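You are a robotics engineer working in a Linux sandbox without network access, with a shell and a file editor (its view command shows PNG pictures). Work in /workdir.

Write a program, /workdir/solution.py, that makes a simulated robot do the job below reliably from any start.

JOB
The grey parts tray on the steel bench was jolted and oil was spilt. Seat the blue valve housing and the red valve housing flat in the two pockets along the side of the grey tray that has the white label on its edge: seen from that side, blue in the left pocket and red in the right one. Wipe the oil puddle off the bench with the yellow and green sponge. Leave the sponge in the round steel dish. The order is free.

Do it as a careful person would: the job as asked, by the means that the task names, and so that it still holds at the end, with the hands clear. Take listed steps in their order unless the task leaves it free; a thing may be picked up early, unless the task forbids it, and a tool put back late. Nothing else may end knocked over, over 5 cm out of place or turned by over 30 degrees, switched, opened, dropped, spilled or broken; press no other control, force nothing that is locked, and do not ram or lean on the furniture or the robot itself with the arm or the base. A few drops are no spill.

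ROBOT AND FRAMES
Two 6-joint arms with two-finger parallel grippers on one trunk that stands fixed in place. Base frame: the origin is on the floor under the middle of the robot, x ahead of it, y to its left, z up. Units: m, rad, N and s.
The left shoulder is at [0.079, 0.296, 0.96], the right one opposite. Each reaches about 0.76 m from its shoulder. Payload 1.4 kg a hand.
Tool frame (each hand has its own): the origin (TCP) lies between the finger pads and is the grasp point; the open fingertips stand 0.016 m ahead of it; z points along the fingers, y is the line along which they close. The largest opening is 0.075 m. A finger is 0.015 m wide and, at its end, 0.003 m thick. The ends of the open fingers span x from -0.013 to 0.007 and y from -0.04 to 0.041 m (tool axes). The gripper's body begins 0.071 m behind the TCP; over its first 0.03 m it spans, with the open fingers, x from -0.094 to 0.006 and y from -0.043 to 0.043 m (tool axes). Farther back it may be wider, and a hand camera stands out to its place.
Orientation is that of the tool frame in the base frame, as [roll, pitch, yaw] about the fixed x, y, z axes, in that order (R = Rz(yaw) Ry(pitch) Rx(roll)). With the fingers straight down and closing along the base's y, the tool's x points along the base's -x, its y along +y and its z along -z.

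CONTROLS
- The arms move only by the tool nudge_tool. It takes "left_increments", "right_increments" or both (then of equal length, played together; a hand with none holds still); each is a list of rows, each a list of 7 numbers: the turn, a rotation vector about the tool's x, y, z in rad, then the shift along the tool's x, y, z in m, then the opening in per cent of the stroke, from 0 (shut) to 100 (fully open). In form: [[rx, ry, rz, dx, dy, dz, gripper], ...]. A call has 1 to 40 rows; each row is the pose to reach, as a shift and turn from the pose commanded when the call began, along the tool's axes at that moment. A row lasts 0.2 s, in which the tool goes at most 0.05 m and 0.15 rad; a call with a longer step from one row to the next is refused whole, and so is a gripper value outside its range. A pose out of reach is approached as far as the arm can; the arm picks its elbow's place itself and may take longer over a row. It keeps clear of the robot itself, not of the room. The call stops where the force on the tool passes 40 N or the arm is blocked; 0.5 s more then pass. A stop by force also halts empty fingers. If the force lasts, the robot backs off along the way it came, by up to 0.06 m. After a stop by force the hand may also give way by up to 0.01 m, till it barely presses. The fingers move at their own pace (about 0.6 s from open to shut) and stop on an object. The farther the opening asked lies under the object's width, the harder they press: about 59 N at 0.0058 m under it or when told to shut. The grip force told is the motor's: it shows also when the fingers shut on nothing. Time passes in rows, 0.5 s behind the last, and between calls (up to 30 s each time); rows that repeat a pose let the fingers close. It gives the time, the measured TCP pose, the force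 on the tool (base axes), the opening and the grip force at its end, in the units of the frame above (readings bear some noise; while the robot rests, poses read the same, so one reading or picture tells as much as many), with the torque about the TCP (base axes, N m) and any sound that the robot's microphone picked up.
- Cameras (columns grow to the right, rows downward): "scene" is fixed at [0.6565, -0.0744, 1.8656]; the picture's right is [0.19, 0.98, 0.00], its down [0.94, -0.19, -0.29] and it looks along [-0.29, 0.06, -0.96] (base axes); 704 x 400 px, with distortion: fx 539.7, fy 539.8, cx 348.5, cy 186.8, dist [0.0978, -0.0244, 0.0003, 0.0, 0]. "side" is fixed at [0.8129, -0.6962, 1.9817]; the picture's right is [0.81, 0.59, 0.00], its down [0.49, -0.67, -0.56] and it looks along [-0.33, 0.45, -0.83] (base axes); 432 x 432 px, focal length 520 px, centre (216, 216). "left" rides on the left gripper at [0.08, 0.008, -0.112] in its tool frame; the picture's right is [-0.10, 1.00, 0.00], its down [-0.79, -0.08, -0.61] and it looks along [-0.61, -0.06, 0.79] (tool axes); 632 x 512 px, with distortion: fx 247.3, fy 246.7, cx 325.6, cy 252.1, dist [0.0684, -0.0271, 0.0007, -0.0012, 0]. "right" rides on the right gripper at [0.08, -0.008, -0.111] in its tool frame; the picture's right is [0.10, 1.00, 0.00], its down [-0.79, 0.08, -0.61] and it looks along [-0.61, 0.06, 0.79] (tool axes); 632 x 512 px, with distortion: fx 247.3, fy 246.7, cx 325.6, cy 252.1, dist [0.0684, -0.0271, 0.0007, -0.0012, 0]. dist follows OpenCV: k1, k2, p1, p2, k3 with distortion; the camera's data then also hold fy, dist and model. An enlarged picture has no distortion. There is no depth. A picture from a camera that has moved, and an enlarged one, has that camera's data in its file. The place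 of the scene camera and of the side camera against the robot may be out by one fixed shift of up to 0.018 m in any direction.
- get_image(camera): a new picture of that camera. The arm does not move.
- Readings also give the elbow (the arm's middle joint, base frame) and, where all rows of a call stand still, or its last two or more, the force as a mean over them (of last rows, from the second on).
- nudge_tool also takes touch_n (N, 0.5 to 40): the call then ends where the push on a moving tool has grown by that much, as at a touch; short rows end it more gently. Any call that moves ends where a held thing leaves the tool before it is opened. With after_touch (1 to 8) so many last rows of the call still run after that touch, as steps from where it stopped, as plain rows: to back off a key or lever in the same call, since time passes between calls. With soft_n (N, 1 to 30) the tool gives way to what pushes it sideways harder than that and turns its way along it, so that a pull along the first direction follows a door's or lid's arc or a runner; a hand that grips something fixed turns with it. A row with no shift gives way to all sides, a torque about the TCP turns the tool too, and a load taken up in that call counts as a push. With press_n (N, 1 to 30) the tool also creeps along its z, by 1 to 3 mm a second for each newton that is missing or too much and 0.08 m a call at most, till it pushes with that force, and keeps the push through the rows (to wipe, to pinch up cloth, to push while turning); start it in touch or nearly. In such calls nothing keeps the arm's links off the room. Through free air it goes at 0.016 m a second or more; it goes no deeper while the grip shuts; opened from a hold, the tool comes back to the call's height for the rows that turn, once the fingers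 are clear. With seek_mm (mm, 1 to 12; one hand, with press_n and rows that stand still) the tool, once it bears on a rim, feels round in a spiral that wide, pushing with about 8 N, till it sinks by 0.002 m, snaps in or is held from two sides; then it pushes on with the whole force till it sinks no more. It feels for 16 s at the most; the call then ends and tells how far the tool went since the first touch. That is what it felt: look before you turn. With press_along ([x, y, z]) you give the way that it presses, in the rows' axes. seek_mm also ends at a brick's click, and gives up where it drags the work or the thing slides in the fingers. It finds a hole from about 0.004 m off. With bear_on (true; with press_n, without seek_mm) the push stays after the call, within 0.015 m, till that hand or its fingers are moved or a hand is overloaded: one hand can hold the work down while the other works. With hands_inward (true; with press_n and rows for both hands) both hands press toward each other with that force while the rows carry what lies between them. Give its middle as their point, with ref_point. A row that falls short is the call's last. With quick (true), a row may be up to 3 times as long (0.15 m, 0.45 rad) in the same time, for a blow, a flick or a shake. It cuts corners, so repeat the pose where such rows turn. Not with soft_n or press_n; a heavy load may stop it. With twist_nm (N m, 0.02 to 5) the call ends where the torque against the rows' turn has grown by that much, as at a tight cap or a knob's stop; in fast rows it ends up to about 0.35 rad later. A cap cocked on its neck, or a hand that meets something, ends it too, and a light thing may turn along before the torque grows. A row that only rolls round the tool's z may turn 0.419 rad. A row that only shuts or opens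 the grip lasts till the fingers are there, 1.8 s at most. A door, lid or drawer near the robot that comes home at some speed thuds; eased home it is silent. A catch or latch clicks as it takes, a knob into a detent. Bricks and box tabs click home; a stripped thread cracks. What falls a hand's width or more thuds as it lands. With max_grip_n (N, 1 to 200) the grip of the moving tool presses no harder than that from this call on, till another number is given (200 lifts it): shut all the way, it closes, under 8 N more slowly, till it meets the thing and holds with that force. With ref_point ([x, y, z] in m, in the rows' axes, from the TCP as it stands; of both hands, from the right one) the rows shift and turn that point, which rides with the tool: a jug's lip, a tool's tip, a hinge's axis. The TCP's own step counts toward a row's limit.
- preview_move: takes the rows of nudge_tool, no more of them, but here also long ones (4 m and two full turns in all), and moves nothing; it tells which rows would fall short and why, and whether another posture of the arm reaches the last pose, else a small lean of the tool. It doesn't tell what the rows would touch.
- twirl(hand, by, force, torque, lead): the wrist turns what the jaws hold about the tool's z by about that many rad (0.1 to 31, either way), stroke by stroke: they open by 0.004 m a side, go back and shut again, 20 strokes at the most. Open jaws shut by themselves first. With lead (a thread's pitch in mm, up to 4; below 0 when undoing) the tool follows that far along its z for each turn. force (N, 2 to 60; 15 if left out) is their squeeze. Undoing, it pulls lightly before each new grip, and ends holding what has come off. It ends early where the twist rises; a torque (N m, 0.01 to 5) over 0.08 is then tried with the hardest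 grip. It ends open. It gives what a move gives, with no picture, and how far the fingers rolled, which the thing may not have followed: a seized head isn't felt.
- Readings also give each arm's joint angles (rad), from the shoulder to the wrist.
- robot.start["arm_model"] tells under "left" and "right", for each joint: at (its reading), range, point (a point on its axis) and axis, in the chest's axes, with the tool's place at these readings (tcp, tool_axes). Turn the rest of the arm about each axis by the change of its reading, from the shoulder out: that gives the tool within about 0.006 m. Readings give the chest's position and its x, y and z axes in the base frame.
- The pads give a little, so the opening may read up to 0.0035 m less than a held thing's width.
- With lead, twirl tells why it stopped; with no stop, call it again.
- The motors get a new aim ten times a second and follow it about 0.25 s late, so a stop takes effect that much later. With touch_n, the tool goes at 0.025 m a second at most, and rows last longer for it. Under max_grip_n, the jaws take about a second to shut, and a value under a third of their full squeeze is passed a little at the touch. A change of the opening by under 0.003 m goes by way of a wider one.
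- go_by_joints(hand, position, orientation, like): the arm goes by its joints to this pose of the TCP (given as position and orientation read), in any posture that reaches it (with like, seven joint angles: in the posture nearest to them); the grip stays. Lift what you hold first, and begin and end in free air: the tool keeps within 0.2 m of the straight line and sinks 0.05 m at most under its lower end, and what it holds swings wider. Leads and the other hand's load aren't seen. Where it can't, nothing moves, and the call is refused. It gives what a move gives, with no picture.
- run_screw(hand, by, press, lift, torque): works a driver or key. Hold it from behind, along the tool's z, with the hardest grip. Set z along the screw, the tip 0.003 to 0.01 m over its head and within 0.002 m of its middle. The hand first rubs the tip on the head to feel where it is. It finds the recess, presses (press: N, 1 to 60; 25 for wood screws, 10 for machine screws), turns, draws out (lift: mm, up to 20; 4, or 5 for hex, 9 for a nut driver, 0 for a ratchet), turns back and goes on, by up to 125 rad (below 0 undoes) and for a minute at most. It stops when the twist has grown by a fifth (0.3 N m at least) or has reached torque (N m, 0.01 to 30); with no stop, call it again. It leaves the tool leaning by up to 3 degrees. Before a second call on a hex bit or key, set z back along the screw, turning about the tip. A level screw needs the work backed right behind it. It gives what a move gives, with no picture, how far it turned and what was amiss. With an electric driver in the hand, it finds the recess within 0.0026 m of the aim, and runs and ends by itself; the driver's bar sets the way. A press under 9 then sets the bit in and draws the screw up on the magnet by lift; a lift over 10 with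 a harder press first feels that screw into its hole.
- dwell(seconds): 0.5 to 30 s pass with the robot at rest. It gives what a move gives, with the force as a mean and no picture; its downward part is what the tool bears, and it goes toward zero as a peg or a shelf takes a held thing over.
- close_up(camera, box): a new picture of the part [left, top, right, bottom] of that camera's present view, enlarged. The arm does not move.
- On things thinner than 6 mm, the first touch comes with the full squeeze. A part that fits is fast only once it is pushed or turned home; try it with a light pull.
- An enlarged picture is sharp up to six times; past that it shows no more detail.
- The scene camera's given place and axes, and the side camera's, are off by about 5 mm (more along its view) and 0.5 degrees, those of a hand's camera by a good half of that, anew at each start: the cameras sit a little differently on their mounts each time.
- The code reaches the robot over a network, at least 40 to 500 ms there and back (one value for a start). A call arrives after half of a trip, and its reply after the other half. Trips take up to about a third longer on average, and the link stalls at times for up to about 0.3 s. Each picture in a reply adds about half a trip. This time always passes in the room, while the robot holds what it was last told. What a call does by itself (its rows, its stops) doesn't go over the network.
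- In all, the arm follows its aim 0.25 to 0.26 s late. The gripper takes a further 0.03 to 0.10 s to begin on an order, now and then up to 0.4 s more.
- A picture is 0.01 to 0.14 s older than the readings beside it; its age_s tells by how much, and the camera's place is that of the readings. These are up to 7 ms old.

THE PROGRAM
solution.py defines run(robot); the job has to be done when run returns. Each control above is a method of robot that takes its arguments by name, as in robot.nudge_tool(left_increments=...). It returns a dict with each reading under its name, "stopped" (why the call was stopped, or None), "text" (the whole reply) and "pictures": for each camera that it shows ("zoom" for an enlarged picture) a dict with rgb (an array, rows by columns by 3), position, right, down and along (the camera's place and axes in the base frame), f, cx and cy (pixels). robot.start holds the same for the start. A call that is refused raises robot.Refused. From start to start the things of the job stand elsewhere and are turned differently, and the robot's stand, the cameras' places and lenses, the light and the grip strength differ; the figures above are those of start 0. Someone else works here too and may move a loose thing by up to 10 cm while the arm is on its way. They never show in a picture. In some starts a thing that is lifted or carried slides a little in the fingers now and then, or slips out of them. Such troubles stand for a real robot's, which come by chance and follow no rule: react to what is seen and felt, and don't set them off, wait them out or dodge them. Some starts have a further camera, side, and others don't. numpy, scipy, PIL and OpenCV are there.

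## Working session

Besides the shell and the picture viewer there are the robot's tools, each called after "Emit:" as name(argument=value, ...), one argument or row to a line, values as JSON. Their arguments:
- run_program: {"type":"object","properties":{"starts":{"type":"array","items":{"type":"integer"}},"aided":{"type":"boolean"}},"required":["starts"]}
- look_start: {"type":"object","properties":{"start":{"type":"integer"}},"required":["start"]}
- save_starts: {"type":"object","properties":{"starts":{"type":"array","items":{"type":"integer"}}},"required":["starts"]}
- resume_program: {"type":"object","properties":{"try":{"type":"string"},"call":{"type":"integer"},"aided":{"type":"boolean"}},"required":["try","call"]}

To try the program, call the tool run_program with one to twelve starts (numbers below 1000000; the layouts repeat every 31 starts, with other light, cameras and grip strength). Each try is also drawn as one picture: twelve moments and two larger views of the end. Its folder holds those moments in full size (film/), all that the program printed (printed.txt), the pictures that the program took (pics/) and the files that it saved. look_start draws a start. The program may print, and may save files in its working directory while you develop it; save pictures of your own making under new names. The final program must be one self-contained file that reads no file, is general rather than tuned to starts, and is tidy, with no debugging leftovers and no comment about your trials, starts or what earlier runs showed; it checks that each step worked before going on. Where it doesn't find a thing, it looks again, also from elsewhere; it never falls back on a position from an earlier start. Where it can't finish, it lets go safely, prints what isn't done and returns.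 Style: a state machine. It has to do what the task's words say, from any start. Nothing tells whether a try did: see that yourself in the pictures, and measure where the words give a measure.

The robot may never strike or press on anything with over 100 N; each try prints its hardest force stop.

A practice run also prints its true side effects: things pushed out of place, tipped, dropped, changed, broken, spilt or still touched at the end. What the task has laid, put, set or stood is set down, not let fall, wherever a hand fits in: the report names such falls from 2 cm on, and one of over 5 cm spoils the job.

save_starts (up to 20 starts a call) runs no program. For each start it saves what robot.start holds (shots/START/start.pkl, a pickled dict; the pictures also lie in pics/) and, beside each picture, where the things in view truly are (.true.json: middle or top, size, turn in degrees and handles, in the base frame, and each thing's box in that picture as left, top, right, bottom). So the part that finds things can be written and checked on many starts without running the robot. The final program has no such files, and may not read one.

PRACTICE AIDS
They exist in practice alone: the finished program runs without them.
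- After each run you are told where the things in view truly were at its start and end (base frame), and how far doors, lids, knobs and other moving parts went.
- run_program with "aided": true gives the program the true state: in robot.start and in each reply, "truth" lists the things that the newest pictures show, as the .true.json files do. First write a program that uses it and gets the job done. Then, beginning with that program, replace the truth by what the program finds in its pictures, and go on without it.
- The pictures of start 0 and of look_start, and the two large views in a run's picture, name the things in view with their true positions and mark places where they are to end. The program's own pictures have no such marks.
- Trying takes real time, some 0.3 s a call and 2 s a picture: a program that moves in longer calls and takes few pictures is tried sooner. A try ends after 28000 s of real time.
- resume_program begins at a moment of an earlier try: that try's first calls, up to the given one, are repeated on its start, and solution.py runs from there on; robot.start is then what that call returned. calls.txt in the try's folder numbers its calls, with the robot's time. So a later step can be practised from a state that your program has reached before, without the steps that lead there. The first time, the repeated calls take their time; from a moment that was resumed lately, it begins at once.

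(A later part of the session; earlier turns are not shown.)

View /workdir/view/t205.png

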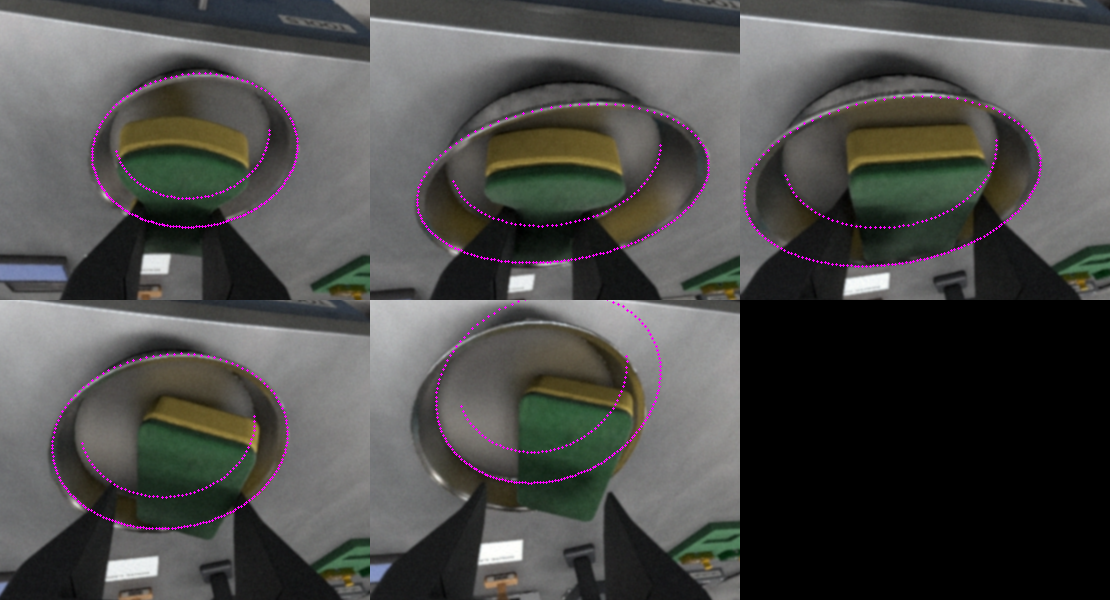

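```bash
cd /workdir && md5sum solution.py && wc -l src/*.py && cat dev/build.sh && cat src/d_job.py
```

```text
a330443b46018a79fc8470396e33e2ac  solution.py
  562 src/a_vision.py
  245 src/b_arms.py
  118 src/c_map.py
  784 src/d_job.py
 1709 total
#!/bin/bash
cd /workdir; cat src/a_vision.py src/b_arms.py src/c_map.py src/d_job.py > dev/core.py
if [ "$1" = clean ]; then cp dev/core.py solution.py; else cat dev/core.py dev/hooks.py > solution.py; fi
python3 -m py_compile solution.py && wc -l solution.py


# ---------------------------------------------------------------- seeing

# How far a fit may turn and shift from its guess: standard deviations about and along x, y, z.
FROM_AFAR = np.array([0.003, 0.003, 0.1, 0.02, 0.02, 0.02])
FROM_HAND = np.array([0.06, 0.06, 0.1, 0.01, 0.01, 0.01])
ANY_LEAN = np.array([0.2, 0.2, 0.1, 0.01, 0.01, 0.01])


def turned(pose, yaws):
    return [pose @ level(0, 0, 0, yaw) for yaw in yaws]


def about(pose, shape):
    """The pose and a few slight turns of it."""
    return turned(pose, [0.0] if shape is DISH else np.radians([0, -4, 4, -8, 8]))


def leaned(poses, lean, pivot, shares):
    """The poses, and each of them leaned about the pivot and raised by all blends of these shares."""
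    changes = lattice(shares, shares, [0], [0], [0], shares) * (lean, lean, 0, 0, 0, 0.012)
    return poses[:1] + [perturbed(pose, change, pivot) for change in changes for pose in poses]


def best_near(picture, shape, guesses, reach, spread):
    """The best good fit within reach of the guesses, or None."""
    middle = guesses[0][:2, 3]
    step = 0.002 if reach > 0.03 or shape in (TRAY, DISH) else 0.001
    fits = match(picture, shape, guesses, middle - reach, middle + reach, spread, step)
    fits.append(refine(picture, shape, guesses[0], guesses[0], spread, apply(guesses[0], shape.top), 0.004))
    return max((fit for fit in fits if fit.good), key=lambda fit: fit.score, default=None)


class Eyes:
    """Keeps the map and the hands' poses up to date from pictures."""
    STRIPS = ((0.1, 0.56), (-0.25, 0.25), (-0.62, -0.1))

    def __init__(self, robot, bench):
        self.bench = bench
        self.fixed = [Camera(robot, name) for name in ('scene', 'side') if name in robot.start['pictures']]

    def survey(self):
        """Map the bench with the fixed cameras, dropping from the map what they do not show."""
        bench, overview = self.bench, self.fixed[0].picture()
        for shape, postures in POSTURES.items():
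            if not any(self.confirm(overview, posture) for posture in postures):
                bench.forget(*postures)
                any(self.spot(shape, *view) for view in self.views(overview))
        bench.note_others(overview.without(*bench.solids()))
        if bench.oil is None:
            any(self.spot_oil(*view) for view in self.views(overview))

    def views(self, overview):
        """Camera, picture and area: the overview first, then close-ups, then the other camera."""
        yield self.fixed[0], overview, *WORK_AREA
        for camera, strip in product(self.fixed, self.STRIPS):
            low, high = np.c_[WORK_AREA[:, 0], strip]
            yield camera, camera.picture(lattice(*zip(low, high), [BENCH])), low, high

    def note_resting(self, picture, shape, pose):
        """Map a pose seen from afar, slid along the line of sight to the height at which the thing rests."""
        height = BENCH + {None: 0, TRAY: POCKET_FLOOR, DISH: DISH_FLOOR}[self.bench.base_at(shape, pose)]
        place = picture.onto_plane(apply(pose, shape.top), height + shape.size[2])
        self.bench.things[shape] = level(*place[:2], height, yaw_of(pose))

    def confirm(self, picture, shape):
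        """Whether the thing still lies about where the map has it."""
        if shape not in self.bench:
            return False
        known = self.bench[shape]
        fit = best_near(picture, self.bench.showing(shape, known), about(known, shape), 0.02, FROM_AFAR)
        if fit is None or fit.support < 0.7:
            return False
        self.note_resting(picture, shape, fit.pose)
        return True

    def spot(self, shape, camera, picture, low, high):
        """Whether the shape shows within the area, and in a close-up too."""
        spread = FROM_AFAR if camera in self.fixed else FROM_HAND
        blanks = [] if shape is TRAY else self.bench.blanks()
        guesses = turned(level(*(low + high) / 2, BENCH, 0), shape.yaws)
        for candidate in match(picture, shape, guesses, low, high, spread):
            if candidate.support > 0.4 and all(sideways(candidate.pose, blank) > 0.015 for blank in blanks):
                close = camera.picture(apply(candidate.pose, shape.corners(0.04)))
                if self.identify(close, shape, candidate.pose, spread):
                    return True
        return False

    def identify(self, picture, shape, pose, spread):
        """Whether the shape shows at about this pose; it counts as tipped over only if that fits clearly better.

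        The sponge has to match well, since a corner of the green tray looks somewhat like it.
        """
        guesses = [guess for end in turned(pose, (0, np.pi) if shape in (BLUE, RED) else [0]) for guess in about(end, shape)]
        fits = {posture: best_near(picture, self.bench.showing(posture, pose), guesses, 0.01, spread)
                for posture in POSTURES[shape]}
        fits = {posture: fit for posture, fit in fits.items() if fit and (shape is not SPONGE or fit.score > 1.05)}
        if fits:
            best = max(fits, key=lambda posture: fits[posture].support - 0.05 * bool(posture.rolls))
            self.note_resting(picture, best, fits[best].pose)
        return bool(fits)

    def spot_oil(self, camera, picture, low, high):
        """Whether the puddle shows within the area; glare may split it, so a close-up adds the rest."""
        found = oil_patches(picture.without(*self.bench.solids()), low, high, 0.002)
        if found:
            self.bench.oil = max(found[0], self.oil_near(camera, found[0]), key=len)
        return bool(found)

    def oil_near(self, camera, puddle):
        """The places with oil that a close-up shows at and beside the puddle's place."""
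        low, high = puddle[:, :2].min(axis=0) - 0.06, puddle[:, :2].max(axis=0) + 0.06
        picture = camera.picture(lattice(*zip(low, high), [BENCH])).without(*self.bench.solids(margin=0.008))
        return np.concatenate([np.empty((0, 3)), *oil_patches(picture, low, high, 2e-5)])

    def sight(self, hand, shape, wide=False):
        """Look at a thing, and at what it lies on, with the hand's camera.

        A close look that fails is followed by a wide one, which also finds a thing that was moved.
        """
        bench = self.bench
        picture = hand.picture(None if wide else apply(hand.pose, lattice((-0.045, 0.06), (-0.06, 0.06), [0.02])))
        if hand.load is not None:
            self.sight_load(hand, picture)
        for thing in filter(None, (bench.base_of(shape), shape)):
            fit = self.find(hand, picture, thing, wide)
            if fit is None and wide:
                raise Setback(f'the {hand.side} camera does not show the {thing.name}')
            if not wide and (fit is None or fit.support < 0.72):
                return self.sight(hand, shape, True)
            if bench.base_at(thing, fit.pose) is None and tilt_of(fit.pose) < 0.17:
                picture.pose = self.register(hand, thing, fit.pose) @ picture.pose
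            else:
                bench.place(thing, fit.pose)

    def find(self, hand, picture, shape, wide):
        """The best fit in a hand's picture, trying ever looser guesses until one is clearly right."""
        bench, known = self.bench, self.bench[shape]
        if shape in (TRAY, DISH):
            picture = picture.without(*bench.solids(TRAY, DISH))
        if bench.base_of(shape) is None:
            spread, lean, pivot = FROM_HAND, 0.08, hand.pose[:3, 3]
        else:
            spread, lean, pivot = ANY_LEAN, 0.25, known[:3, 3]
        attempts = [(about(known, shape), 0.015, 0)]
        if wide:
            attempts = [(leaned(about(known, shape), lean, pivot, (-1, 0, 1)), 0.04, 0.88),
                        (leaned(about(known, shape), lean, pivot, (-1.4, -0.5, 0.5, 1.4)), 0.05, 0.75),
                        (turned(level(*known[:3, 3], 0), shape.yaws), 0.13, 0)]
        fits = []
        for guesses, reach, enough in attempts:
            fits += filter(None, [best_near(picture, bench.showing(shape, known), guesses, reach, spread)])
            if any(fit.support > enough for fit in fits):
                break
        return max(fits, key=lambda fit: fit.score, default=None)

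    def register(self, hand, shape, seen):
        """Learn the hand's error from a thing that stands flat on the bench; returns the correction.

        A misfit too large to be the hand's means that the thing has been moved.
        """
        known = self.bench[shape]
        flat = perturbed(seen, np.r_[np.cross(seen[:3, 2], UP), 0, 0, 0], hand.pose[:3, 3])
        turn = wrapped(yaw_of(flat) - yaw_of(known), np.pi)
        if sideways(flat, known) < hand.doubt and abs(turn) < 0.14:
            pose = level(*known[:2, 3], BENCH, yaw_of(flat) - turn)
        else:
            pose = level(*flat[:2, 3], BENCH, yaw_of(flat))
        correction = pose @ inv(seen)
        self.bench.place(shape, pose)
        hand.correct(correction)
        return correction

    def sight_load(self, hand, picture):
        """Measure how the load sits in the fingers, then mask it in the picture."""
        load = hand.load
        if load is SPONGE:
            held = picture.share(load.skin, apply(hand.load_pose, load.inside * (1, 0.5, 1))) > 0.3
        else:
            shape = self.bench.showing(load, hand.load_pose)
            swings = [hand.pose @ frame(axes=rotation((0, swing, 0))) @ hand.in_hand
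                      for swing in np.radians([0, -12, 12, -24, 24])]
            fit = refine(picture, shape, swings[0], swings[0], ANY_LEAN, hand.pose[:3, 3], 0.004)
            if fit.support < 0.8:
                fit = max(filter(None, (fit, best_near(picture, shape, swings, 0.025, ANY_LEAN))), key=lambda fit: fit.score)
            held = fit.good
            if held:
                hand.in_hand = inv(hand.pose) @ fit.pose
        if not held:
            raise Setback(f'the {load.name} does not sit in the fingers as it should')
        picture.hide(apply(hand.load_pose, load.corners(0.006 if load is SPONGE else 0)))


# ---------------------------------------------------------------- planning

@dataclass
class Grasp:
    """The tool's pose in the thing's frame, and the openings before and at the grip."""
    tool: np.ndarray
    opening: float
    width: float
    cost: float


@dataclass
class Plan:
    """A way to deal with a thing: grip it for its task, grip it to move it (relay), or hook and pull it."""
    hand: Hand
    shape: Shape
    grasp: Grasp = None
    cost: float = 200.0
    relay: bool = False
    pull: np.ndarray = None


TIP_HEIGHT = 0.0105
SPONGE_WAIST = 0.032
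HOOK_OPENING = 0.003
EASY_REACH = 0.47
ROLL = np.radians(68)
ANY_TURN = np.radians([0, 180, 15, 195, -15, 165, 30, 210, -30, 150, 60, 240, -60, 120, 90, 270])


@lru_cache
def grasps(shape):
    """The ways to grip the thing from above, best first, with leans that extend the arm's reach."""
    if shape is SPONGE:
        ways, most_roll = [(turn, SPONGE_WAIST, FULL_OPENING, 0) for turn in (0, 2)], 8
    else:
        length, width = shape.size[:2]
        ways, most_roll = [(turn, width, width + room, cost) for turn in (0, 2) for room, cost in ((0.026, 0), (0.014, 6))], 12
        ways += [(turn, length, FULL_OPENING, 22) for turn in (1, 3)]
    found = []
    for (turn, width, opening, cost), pitch, roll in product(ways, range(-36, 37, 4), range(-most_roll, most_roll + 1, 4)):
        tool = tool_pose((0, 0, 0), turn * np.pi / 2, np.radians([roll, pitch, 0]))
        pad = apply(tool, (-0.002, 0, 0.008))
        tool[:3, 3] = -pad[0], -pad[1], TIP_HEIGHT - apply(tool, both_fingers(width))[:, 2].min()
        found.append(Grasp(tool, opening, width, cost + 0.5 * abs(pitch) + 0.01 * pitch ** 2 + 2.5 * abs(roll)))
    return sorted(found, key=lambda grasp: grasp.cost)


def rolled_back(shape):
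    """A tipped housing, in its own frame, rolled on one edge so far back that it settles on its next face."""
    roll = frame(axes=rotation((ROLL if shape.rolls == 3 else -ROLL, 0, 0)))
    corners = apply(roll, shape.corners())
    return shifted(roll, (0, -corners[:, 1].mean(), -corners[:, 2].min()))


@lru_cache
def working_grasps(shape):
    """The grasps that serve the thing's task: for a tipped housing, those that still point down after the roll."""
    if not shape.rolls:
        return grasps(shape)
    found = [grasp for grasp in grasps(shape) if (rolled_back(shape) @ grasp.tool)[2, 2] < -0.79]
    return [replace(grasp, cost=grasp.cost - found[0].cost) for grasp in found]


def hooks(shape, outward):
    """The ways to hold the shut fingers, leaning over the thing, behind the middle of one side; best first."""
    found, height = [], shape.size[2] / 2
    for side, roll, pitch in product((-1, 1), range(0, 51, 5), range(-20, 31, 10)):
        tool = tool_pose((0, 0, 0), np.arctan2(outward[1], outward[0]) - side * np.pi / 2, np.radians([side * roll, -pitch, 0]))
        behind = abs(outward @ shape.size) / 2 + height * np.tan(np.radians(roll + 10)) + 0.009
        tool[:3, 3] = behind * outward + height * UP - apply(tool, (0, 0, FINGER[-1, 0]))
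        found.append(Grasp(tool, HOOK_OPENING, 0, (18 if shape is SPONGE else 45) + 0.2 * (roll + abs(pitch))))
    return sorted(found, key=lambda hook: hook.cost)


def squared(in_hand):
    """The pose in the tool's frame into which the shutting pads press a box."""
    across = in_hand[:3, abs(in_hand[1, :3]).argmax()]
    pose = frame(axes=rotation(np.cross(across * np.sign(across[1]), (0, 1, 0)))) @ in_hand
    pose[1, 3] = 0
    return pose


def reach_cost(hand, pose):
    """Nothing well within the arm's reach, more near a joint's limit, infinite beyond it."""
    margin = hand.margin(raised(pose, 0.025))
    margin = margin if margin < 0 else min(margin, hand.margin(pose))
    return np.inf if margin < 0 else 100 * max(0, 0.12 - margin)


def best_place(hand, in_hand, opening, blocks, poses):
    """Of several poses for a load, the one that suits the hand best, with its cost; earlier ones are preferred."""
    best, least = poses[0], np.inf
    for rank, pose in enumerate(poses):
        tool = pose @ inv(in_hand)
        fingers, body = (clearance(blocks, apply(tool, points)) for points in (both_fingers(opening), HAND_BODY))
        cost = 0.5 * rank + 20000 * max(0, 0.002 - min(fingers, body)) + 800 * max(0, 0.024 - body)
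        if cost < least and (cost := cost + reach_cost(hand, tool)) < least:
            best, least = pose, cost
    return best, least


def plan_grasp(hand, shape, bench, ways, stations):
    """The cheapest of the ways that is in reach, clear and in view and can bring the thing to one pose of each station."""
< truncated lines 310-483 >
...ses):
        return best_place(self.hand, self.hand.in_hand, self.hand.opening, self.bench.blocks(), poses)[0]

    # ---- shared moves

    def park(self, *hands):
        for hand in hands:
            if distance(hand.pose, hand.parking) > 0.06:
                travel(hand, self.bench, hand.parking, None)

    def steer(self, shape, goal, within):
        """Bring the hand to goal(), which depends on the map, as its camera sees the shape."""
        hand = self.hand
        for _ in range(6):
            if sideways(hand.pose, goal()) > 0.02:
                travel(hand, self.bench, goal())
            else:
                hand.move(goal(), 0.008, 0.7 * within)
            self.eyes.sight(hand, shape)
            if miss(hand.pose, goal()) < within and angle_between(hand.pose, goal()) < 25 * within:
                return
            within *= 1.12
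        raise Setback(f'the {hand.side} hand does not come to its place over the {shape.name}')

    def grasp_pose(self, height):
        """The planned pose of the tool, raised by the height, at the thing as it was last seen."""
        pose, planned_at = self.bench[self.plan.shape], self.planned_at
        if sideways(pose, planned_at) > 0.012 or abs(wrapped(yaw_of(pose) - yaw_of(planned_at), np.pi)) > 0.2:
            raise Setback(f'the {self.plan.shape.name} is not where it was seen before')
        if angle_between(pose, planned_at) > np.pi / 2:
            pose = pose @ level(0, 0, 0, np.pi)
        return raised(pose @ self.plan.grasp.tool, height)

    def let_go(self, lift):
        """Open the fingers and lift them; if a pocket's rim keeps them from opening, open them a little higher."""
        hand, shape, width = self.hand, self.hand.load, self.hand.opening
        opening = FULL_OPENING if shape is SPONGE else min(width + 0.014, FULL_OPENING)
        self.bench.things[shape] = hand.load_pose
        hand.release(opening)
        if shape is not SPONGE and hand.opening < width + 0.004:
            hand.set_opening(0)
            hand.move(raised(hand.pose, 0.003), 0.002)
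            hand.set_opening(opening)
        hand.move(raised(hand.pose, lift), 0.01, 0.008)

    def set_down(self, place):
        """Set the load on the bench; the next survey has to show how it lies."""
        hand, shape = self.hand, self.hand.load
        travel(hand, self.bench, hand.holding(raised(place, 0.015)))
        hand.move(hand.holding(place), 0.005)
        self.let_go(0.05)
        self.bench.forget(shape)

    # ---- the states

    def survey(self):
        """Take the hands out of the view and map the bench."""
        self.park(*self.hands)
        self.eyes.survey()
        return State.CHOOSE if self.bench.complete() else State.SEARCH

    def search(self):
        """Look with the hands' cameras for what the fixed ones do not show."""
        bench = self.bench
        for hand in self.hands:
            self.hand = hand
            for x, y in ((0.34, 0.32), (0.48, 0.32), (0.46, 0.1), (0.32, 0.08)):
                if bench.complete():
                    break
                place = np.array([x, y * hand.sign])
                travel(hand, bench, vantage(place, 0.2), None)
                view = hand, hand.picture(), place - (0.12, 0.22), place + (0.24, 0.22)
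                for shape in bench.missing():
                    self.eyes.spot(shape, *view)
                if bench.oil is None:
                    self.eyes.spot_oil(*view)
            self.park(hand)
        return State.CHOOSE

    def choose(self):
        """Take up the easiest open task; what lies loose on the tray comes first, as it may cover a pocket."""
        bench = self.bench
        self.seated = {housing for housing in self.seated
                       if housing in bench and TRAY in bench and sideways(bench[housing], bench.pocket(housing)) < 0.012}
        if self.oil_left is None and not self.bench_clean:
            self.oil_left = bench.oil
        if TRAY in bench and not self.label_read and self.tries[TRAY] < 3:
            return State.READ_LABEL
        wanted = [posture for shape, _ in self.undone() if shape is SPONGE or self.label_read
                  for posture in POSTURES.get(shape, ())]
        plans = [self.plan_for(shape) for shape in BASES
                 if shape in wanted and shape in bench and BASES[shape] in bench and self.tries[shape] < self.MOST_TRIES]
        plans = [plan for plan in plans if plan.grasp]
        if not plans:
            return State.FINISH
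        plans = [plan for plan in plans if bench.base_of(plan.shape) is TRAY] or plans
        self.plan = min(plans, key=lambda plan: plan.cost + 30 * (plan.shape is SPONGE) + 20 * self.tries[plan.shape])
        self.tries[self.plan.shape] += 1
        return State.APPROACH

    def read_label(self):
        """Find the side of the tray that has the label; each try looks from another place."""
        bench = self.bench
        hand = self.hand = self.owner(TRAY)
        back, aside, height = ((0.1, 0, 0.09), (0.12, 0.03, 0.12), (0.08, -0.03, 0.07))[self.tries[TRAY]]
        self.tries[TRAY] += 1
        travel(hand, bench, vantage(bench[TRAY][:2, 3] - (back, aside), height))
        self.eyes.sight(hand, TRAY, wide=True)
        for other in self.hands:
            if other is not hand:
                other.shift_error[:2], other.doubt = hand.shift_error[:2], 0.022
        picture = hand.picture(apply(bench[TRAY], lattice([-TRAY.size[0] / 2], (-0.095, 0.095), (-0.02, 0.04))))
        if not shows_label(picture, bench[TRAY]):
            raise Setback('no white label shows on the side of the grey tray with the empty pockets')
        self.label_read = True
        return State.CHOOSE

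    def approach(self):
        """Look at the thing from a little way off and plan anew, then come to just above it."""
        bench, shape = self.bench, self.plan.shape

        def hover():
            return bench[shape] @ self.plan.grasp.tool @ frame((0, 0, -0.03))

        for _ in range(4):
            hand = self.hand = self.plan.hand
            self.park(*(other for other in self.hands if other is not hand))
            hand.wanted_opening = FULL_OPENING if self.plan.pull is None else HOOK_OPENING
            travel(hand, bench, raised(hover(), 0.035), 0.012)
            self.eyes.sight(hand, shape, wide=True)
            if shape in (BLUE, RED) and bench.in_pocket(shape, bench[shape]):
                self.seated.add(shape)
                return State.SURVEY
            self.plan, self.planned_at = self.plan_for(shape), bench[shape]
            if self.plan.grasp is None:
                raise Setback(f'no hand finds a grip on the {shape.name}')
            if self.plan.hand is hand and sideways(hand.pose, hover()) < 0.03 and angle_between(hand.pose, hover()) < 0.5:
                hand.wanted_opening = self.plan.grasp.opening
                self.steer(shape, lambda: self.grasp_pose(shape.size[2] - TIP_HEIGHT + 0.012), 0.003)
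                return State.PICK if self.plan.pull is None else State.FETCH
        raise Setback(f'the plan for the {shape.name} changes with every look')

    def fetch(self):
        """Draw the thing nearer with the shut fingers."""
        hand, shape = self.hand, self.plan.shape
        start = self.grasp_pose(0)
        end = start @ frame(self.plan.pull)
        hand.move(start, 0.006, 0.003)
        hand.move(end, 0.008)
        self.bench.place(shape, end @ inv(start) @ self.bench[shape])
        hand.move(raised(hand.pose, 0.045), 0.01, 0.008)
        return State.SURVEY

    def pick(self):
        """Grip the thing, check the fingers' gap, lift it a little and see how it sits."""
        hand, shape, grasp = self.hand, self.plan.shape, self.plan.grasp
        if shape is SPONGE:
            hand.move(self.grasp_pose(0), 0.008, 0.002)
        else:
            self.steer(shape, lambda: self.grasp_pose(0), 0.002)
        in_hand = squared(inv(hand.pose) @ self.bench.things.pop(shape))
        hand.grip(shape, in_hand, *((SPONGE_WAIST, 15) if shape is SPONGE else (0, 200)))
        if abs(hand.opening - grasp.width) > (0.016 if shape is SPONGE else 0.004):
            hand.release(grasp.opening)
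            raise Setback(f'the fingers have not shut squarely on the {shape.name}')
        hand.move(raised(hand.pose, 0.018), 0.006, 0.004)
        self.eyes.sight_load(hand, hand.picture(apply(hand.load_pose, shape.corners(0.025))))
        if self.plan.relay:
            return State.PUT_DOWN
        if shape is SPONGE:
            return State.STOW if self.oil_left is None else State.WIPE
        return State.ROLL_OVER if shape.rolls else State.SEAT

    def roll_over(self):
        """Turn a tipped housing, held by its ends, and set it down on its next face."""
        hand, shape = self.hand, self.plan.shape
        place, cost = best_place(hand, hand.in_hand, hand.opening, self.bench.blocks(), self.goals(shape))
        if cost > 3 * self.EASY_COST:
            raise Setback(f'there is no room to roll the {shape.name} over')
        self.set_down(place)
        return State.SURVEY

    def seat(self):
        """Lower the housing into its pocket; see that it is in before letting go, and again after."""
        hand, shape, bench = self.hand, self.plan.shape, self.bench
        in_tray = inv(bench[TRAY]) @ self.best_for_load(self.goals(shape))

        def at(height):
            return hand.holding(raised(bench[TRAY] @ in_tray, height))

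        travel(hand, bench, at(0.025))
        self.eyes.sight(hand, TRAY, wide=True)
        for _ in range(3):
            self.steer(TRAY, lambda: at(0.013), 0.0015)
            tips = apply(at(0), hand_points(hand.opening))[:, 2].min() - BENCH
            hand.move(at(max(0, TRAY.size[2] + 0.001 - tips)), 0.003)
            self.eyes.sight(hand, TRAY)
            if bench.in_pocket(shape, hand.load_pose):
                break
        else:
            raise Setback(f'the {shape.name} does not go into its pocket')
        self.let_go(0.03)
        self.eyes.sight(hand, shape)
        if not bench.in_pocket(shape, bench[shape]):
            raise Setback(f'the {shape.name} does not lie flat in its pocket')
        self.seated.add(shape)
        return State.SURVEY

    def wipe(self):
        """Wipe, and wipe again where the fixed camera still shows oil."""
        hand, bench, oil = self.hand, self.bench, self.oil_left
        for _ in range(3):
            for ends in self.lanes(oil):
                self.wipe_lane(*ends)
            travel(hand, bench, hand.holding(raised(self.best_for_load(self.goals(SPONGE)), 0.045)))
            oil = self.eyes.oil_near(self.eyes.fixed[0], bench.oil)
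            if not len(oil):
                break
        return State.STOW

    def lanes(self, oil):
        """The sponge's poses at both ends of each of the overlapping lanes that cover the oil.

        The lanes also cover a strip on the near side, since the hand gives outward as it presses.
        """
        origin = self.best_for_load(self.on_oil(oil))
        spots = apply(inv(origin), np.r_[oil, oil - 0.025 * self.outward(oil)])
        low, high = spots.min(axis=0), spots.max(axis=0)
        spare = max(0, high[0] - low[0] - 0.024)
        rim = outline(*SPONGE.size[:2], SPONGE.radius, (0, 0, 0.012), 0.01)[0]
        lanes = []
        for x in (low[0] + high[0] + np.linspace(spare, -spare, 1 + int(np.ceil(spare / 0.032)))) / 2:
            stops = [origin @ frame((x, y, 0)) for y in np.arange(low[1] - 0.02, high[1] + 0.025, 0.005)]
            stops = [stop for stop in stops if clearance(self.bench.blocks(), apply(stop, rim)) > 0.011]
            if len(stops) > 1:
                lanes.append((stops[0], stops[-1]))
        if not lanes:
            raise Setback('there is no room to wipe')
        return lanes

    def wipe_lane(self, *ends):
        """Press the sponge along the lane and back, aiming short by what leaning fingers slide on as they press."""
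        hand = self.hand
        first, last = (shifted(tool, -0.03 * tool[:3, 2] * (1, 1, 0)) for tool in map(hand.holding, ends))
        travel(hand, self.bench, raised(first, 0.015))
        hand.move(first, 0.005)
        hand.rub(last, 2)
        hand.move(raised(hand.pose, 0.025), 0.01, 0.004)

    def stow(self):
        """Set the sponge in the dish; if it hides too much of the dish from above, look from beside it."""
        hand, bench = self.hand, self.bench
        in_dish = inv(bench[DISH]) @ self.best_for_load(self.goals(SPONGE))

        def at(height):
            return hand.holding(raised(bench[DISH] @ in_dish, height))

        travel(hand, bench, at(0.045))
        try:
            self.eyes.sight(hand, DISH, wide=True)
        except Setback:
            aside = hand.pose[:3, 1] * (1, 1, 0)
            travel(hand, bench, shifted(at(0.05), -0.085 * aside * np.sign(aside @ hand.pose[:3, 3])))
            self.eyes.sight(hand, DISH, wide=True)
        travel(hand, bench, at(0.04), 0.003)
        hand.move(at(0.006), 0.008, 0.003)
        hand.move(at(0), 0.004)
        self.let_go(0.06)
        return State.SURVEY if self.oil_left is None else State.CHECK_BENCH

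    def check_bench(self):
        """Look at the puddle's place from nearby, where no glare hides oil."""
        hand, bench = self.hand, self.bench
        travel(hand, bench, vantage(bench.oil.mean(axis=0), 0.12), None)
        oil = self.eyes.oil_near(hand, bench.oil)
        self.bench_clean = len(oil) < 0.01 * len(bench.oil)
        self.oil_left = None if self.bench_clean else oil
        return State.SURVEY

    def put_down(self):
        """Set the load on a free place of the bench, to be gripped anew."""
        hand = self.hand
        self.set_down(self.best_for_load(self.handy_places(hand.load, hand.load_pose)))
        return State.SURVEY

    def recover(self):
        """Free the hand, so that the bench can be mapped anew."""
        if self.hand.load is not None:
            return State.PUT_DOWN
        self.hand.move(raised(self.hand.pose, 0.05), 0.012)
        self.hand.forget_errors()
        if self.plan is not None:
            self.bench.forget(self.plan.shape)
        return State.SURVEY

    def finish(self):
        """Lower what is still held until it bears, let go, clear the hands and report."""
        hand = self.hand
        if hand.load is not None:
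            with suppress(*self.troubles):
                hand.move(raised(hand.pose, BENCH - hand.load_pose[2, 3]), 0.004, touch_n=15)
        if hand.load is not None:
            with suppress(*self.troubles):
                self.let_go(0.05)
        for hand in self.hands:
            with suppress(*self.troubles):
                self.park(hand)
        left = [words for _, words in self.undone()]
        print('Not done: ' + '; '.join(left) if left else 'The job is done.')


def run(robot):
    Job(robot).run()
```

```bash
cd /workdir && sed -n 305,490p src/d_job.py
```

```text
        sight_lines = np.linspace(foot, (tool @ hand.mount)[:3, 3], 20)[1:8].reshape(-1, 3)
        view_blocked = bench.base_of(shape) is None and clearance(blocks, sight_lines) < 0
        cost = grasp.cost + 4000 * max(0, 0.009 - gap) + 45 * view_blocked + 3 * angle_between(tool, hand.pose)
        if gap > 0.002 and cost < best.cost and (cost := cost + reach_cost(hand, tool)) < best.cost:
            cost += sum(best_place(hand, squared(inv(grasp.tool)), grasp.width, blocks, poses)[1] for poses in stations)
            if cost < best.cost:
                best = Plan(hand, shape, grasp, cost)
    return best


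def plan_hook(hand, shape, bench):
    """The cheapest way to slide a thing that lies too far out toward the hand's shoulder."""
    best, blocks, pose = Plan(hand, shape), bench.blocks(shape), bench[shape]
    rim = apply(pose, outline(*shape.size[:2], shape.radius, (0, 0, 0.014), 0.01)[0])
    offset = (pose[:3, 3] - hand.arm.points[0]) * (1, 1, 0)
    for outward in np.array([(1, 0, 0), (-1, 0, 0), (0, 1, 0), (0, -1, 0)]):
        way, slide = -pose[:3, :3] @ outward, 0.0
        while (slide < 0.105 and norm(offset + slide * way) > EASY_REACH
               and clearance(blocks, rim + (slide + 0.02) * way) > 0.008):
            slide += 0.01
        if norm(offset + slide * way) > norm(offset) - 0.025:
            continue
        for hook in hooks(shape, outward):
            tool, pull = pose @ hook.tool, (slide + 0.007) * way
            cost = hook.cost + 100 * max(0, norm(offset + slide * way) - EASY_REACH) + 3 * angle_between(tool, hand.pose)
            swept = np.concatenate([apply(tool, hand_points(hook.opening)) + part for part in np.linspace(0, pull, 5)])
            if cost < best.cost and clearance(blocks, swept) > 0.008 and (cost := cost + reach_cost(hand, tool)) < best.cost:
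                best = Plan(hand, shape, hook, cost, pull=tool[:3, :3].T @ pull)
    return best


def travel(hand, bench, goal, within=0.005):
    """Go to the goal no higher than is needed to clear everything on the way."""
    points, margin = hand_points(max(hand.opening, hand.wanted_opening)), 0.03
    if hand.load is not None:
        load = lattice(np.linspace(-0.5, 0.5, 5), np.linspace(-0.5, 0.5, 3), (0, 1)) * hand.load.size
        points, margin = np.r_[points, apply(hand.in_hand, load)], 0.014
    start, blocks = hand.pose, bench.blocks()
    for height in min(start[2, 3], goal[2, 3]) + np.arange(0, 0.25, 0.005):
        first, second = (raised(pose, max(0, height - pose[2, 3])) for pose in (start, goal))
        if clearance(blocks, np.concatenate([apply(pose, points) for pose in tool_path(first, second, 0.015)])) > margin:
            break
    stride = 0.03 if hand.load is None else 0.02
    if distance(start, first) > 0.003:
        hand.move(first, 0.015, 0.005)
    if distance(second, goal) > 0.003:
        hand.move(second, stride, 0.008)
        stride = 0.012
    hand.move(goal, stride, within)


def vantage(place, height):
    """A pose of the tool from which its camera shows the place clear of the fingers."""
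    return tool_pose((place[0], place[1], BENCH + height), 0, (0, -0.3, 0))


# ---------------------------------------------------------------- the job

class State(Enum):
    SURVEY = auto()
    SEARCH = auto()
    CHOOSE = auto()
    READ_LABEL = auto()
    APPROACH = auto()
    FETCH = auto()
    PICK = auto()
    ROLL_OVER = auto()
    SEAT = auto()
    WIPE = auto()
    STOW = auto()
    CHECK_BENCH = auto()
    PUT_DOWN = auto()
    RECOVER = auto()
    FINISH = auto()


class Job:
    """The state machine: each state is the method of that name, which returns the next state."""
    MOST_TRIES = 7
    MOST_SETBACKS = 24
    EASY_COST = 22

    def __init__(self, robot):
        self.bench = Map()
        self.eyes = Eyes(robot, self.bench)
        self.hands = Hand(robot, 'left'), Hand(robot, 'right')
        self.hand, self.plan, self.planned_at = self.hands[0], None, None
        self.tries, self.seated = Counter(), set()
        self.label_read, self.oil_left, self.bench_clean = False, None, False
        self.troubles = Setback, robot.Refused, LookupError, ValueError, cv2.error

    def run(self):
        """Step through the states; a step that fails, also on data it cannot use, leads to recovery."""
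        state, setbacks = State.SURVEY, 0
        while state is not State.FINISH:
            try:
                state = getattr(self, state.name.lower())()
            except self.troubles as trouble:
                print(f'{state.name}: {trouble}')
                setbacks += 1
                state = State.RECOVER if setbacks < self.MOST_SETBACKS else State.FINISH
        self.finish()

    # ---- what is done and what to do

    def undone(self):
        """What is not done yet, each with the thing to pick up for it."""
        bench = self.bench
        left = [(housing, f'the {housing.name} is not seated') for housing in (BLUE, RED) if housing not in self.seated]
        if bench.oil is None:
            left.append((None, 'the oil was not found'))
        elif not self.bench_clean:
            left.append((SPONGE, 'the oil is not wiped up'))
        if not (SPONGE in bench and DISH in bench and sideways(bench[SPONGE], bench[DISH]) < 0.022):
            left.append((SPONGE, 'the sponge is not in the dish'))
        return left

    def owner(self, base):
        """The hand on the side of the tray or the dish."""
        return self.hands[int(self.bench[base][1, 3] < 0)]

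    def goals(self, shape):
        """The poses in which the thing may be set down when its task is done."""
        if shape.rolls:
            near = self.bench[shape] if shape in self.bench else self.hand.pose
            return [place @ rolled_back(shape) for place in self.free_places(shape, near)]
        if shape is SPONGE:
            return turned(raised(self.bench[DISH], DISH_FLOOR), ANY_TURN - yaw_of(self.bench[DISH]))
        return turned(self.bench.pocket(shape), (0, np.pi))

    def outward(self, oil):
        """The level direction from the wiping arm's shoulder to the oil."""
        offset = (oil.mean(axis=0) - self.owner(DISH).arm.points[0]) * (1, 1, 0)
        return offset / norm(offset)

    def on_oil(self, oil):
        """Poses of the sponge on the far part of the oil."""
        return turned(frame(oil.mean(axis=0) + 0.02 * self.outward(oil)), ANY_TURN)

    def free_places(self, shape, near):
        """Free places on the bench, near a pose, where the hand that needs the thing reaches it easily."""
        spots = self.bench.free_spots(shape)
        stretch = abs(norm(spots - self.owner(BASES[shape]).arm.points[0, :2], axis=1) - 0.38)
        spots = spots[np.argsort(norm(spots - near[:2, 3], axis=1) + 5 * np.maximum(stretch - 0.06, 0))]
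        places = [pose for spot in spots[:12:4] for pose in turned(level(*spot, BENCH, 0), ANY_TURN)]
        return places or [level(*near[:2, 3], BENCH, 0)]

    def handy_places(self, shape, near):
        """The free places at which the thing is easy to grip for its task."""
        hand, blocks, places = self.owner(BASES[shape]), self.bench.blocks(shape), self.free_places(shape, near)
        ways = working_grasps(shape)[:4]
        return [place for place in places
                if any(best_place(hand, inv(way.tool), way.opening, blocks, [place])[1] < 2 for way in ways)] or places

    def plan_for(self, shape):
        """Grip the thing for its task if that is easy; else it may be better to bring it within easy reach first."""
        bench, owner = self.bench, self.owner(BASES[shape])
        stations = [self.goals(shape)] + ([self.on_oil(self.oil_left)] if shape is SPONGE and self.oil_left is not None else [])
        plans = [plan_grasp(owner, shape, bench, working_grasps(shape), stations)]
        if plans[0].cost > self.EASY_COST and bench.base_of(shape) is None:
            plans.append(plan_hook(owner, shape, bench))
        if min(plan.cost for plan in plans) > 2 * self.EASY_COST:
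            places = self.handy_places(shape, bench[shape])
            relays = [plan_grasp(hand, shape, bench, grasps(shape), [places]) for hand in self.hands]
            plans += [replace(plan, relay=True, cost=plan.cost + self.EASY_COST) for plan in relays]
        return min(plans, key=lambda plan: plan.cost)

    def best_for_load(self, poses):
        return best_place(self.hand, self.hand.in_hand, self.hand.opening, self.bench.blocks(), poses)[0]

    # ---- shared moves

    def park(self, *hands):
        for hand in hands:
            if distance(hand.pose, hand.parking) > 0.06:
                travel(hand, self.bench, hand.parking, None)

    def steer(self, shape, goal, within):
        """Bring the hand to goal(), which depends on the map, as its camera sees the shape."""
        hand = self.hand
        for _ in range(6):
            if sideways(hand.pose, goal()) > 0.02:
                travel(hand, self.bench, goal())
            else:
                hand.move(goal(), 0.008, 0.7 * within)
            self.eyes.sight(hand, shape)
```

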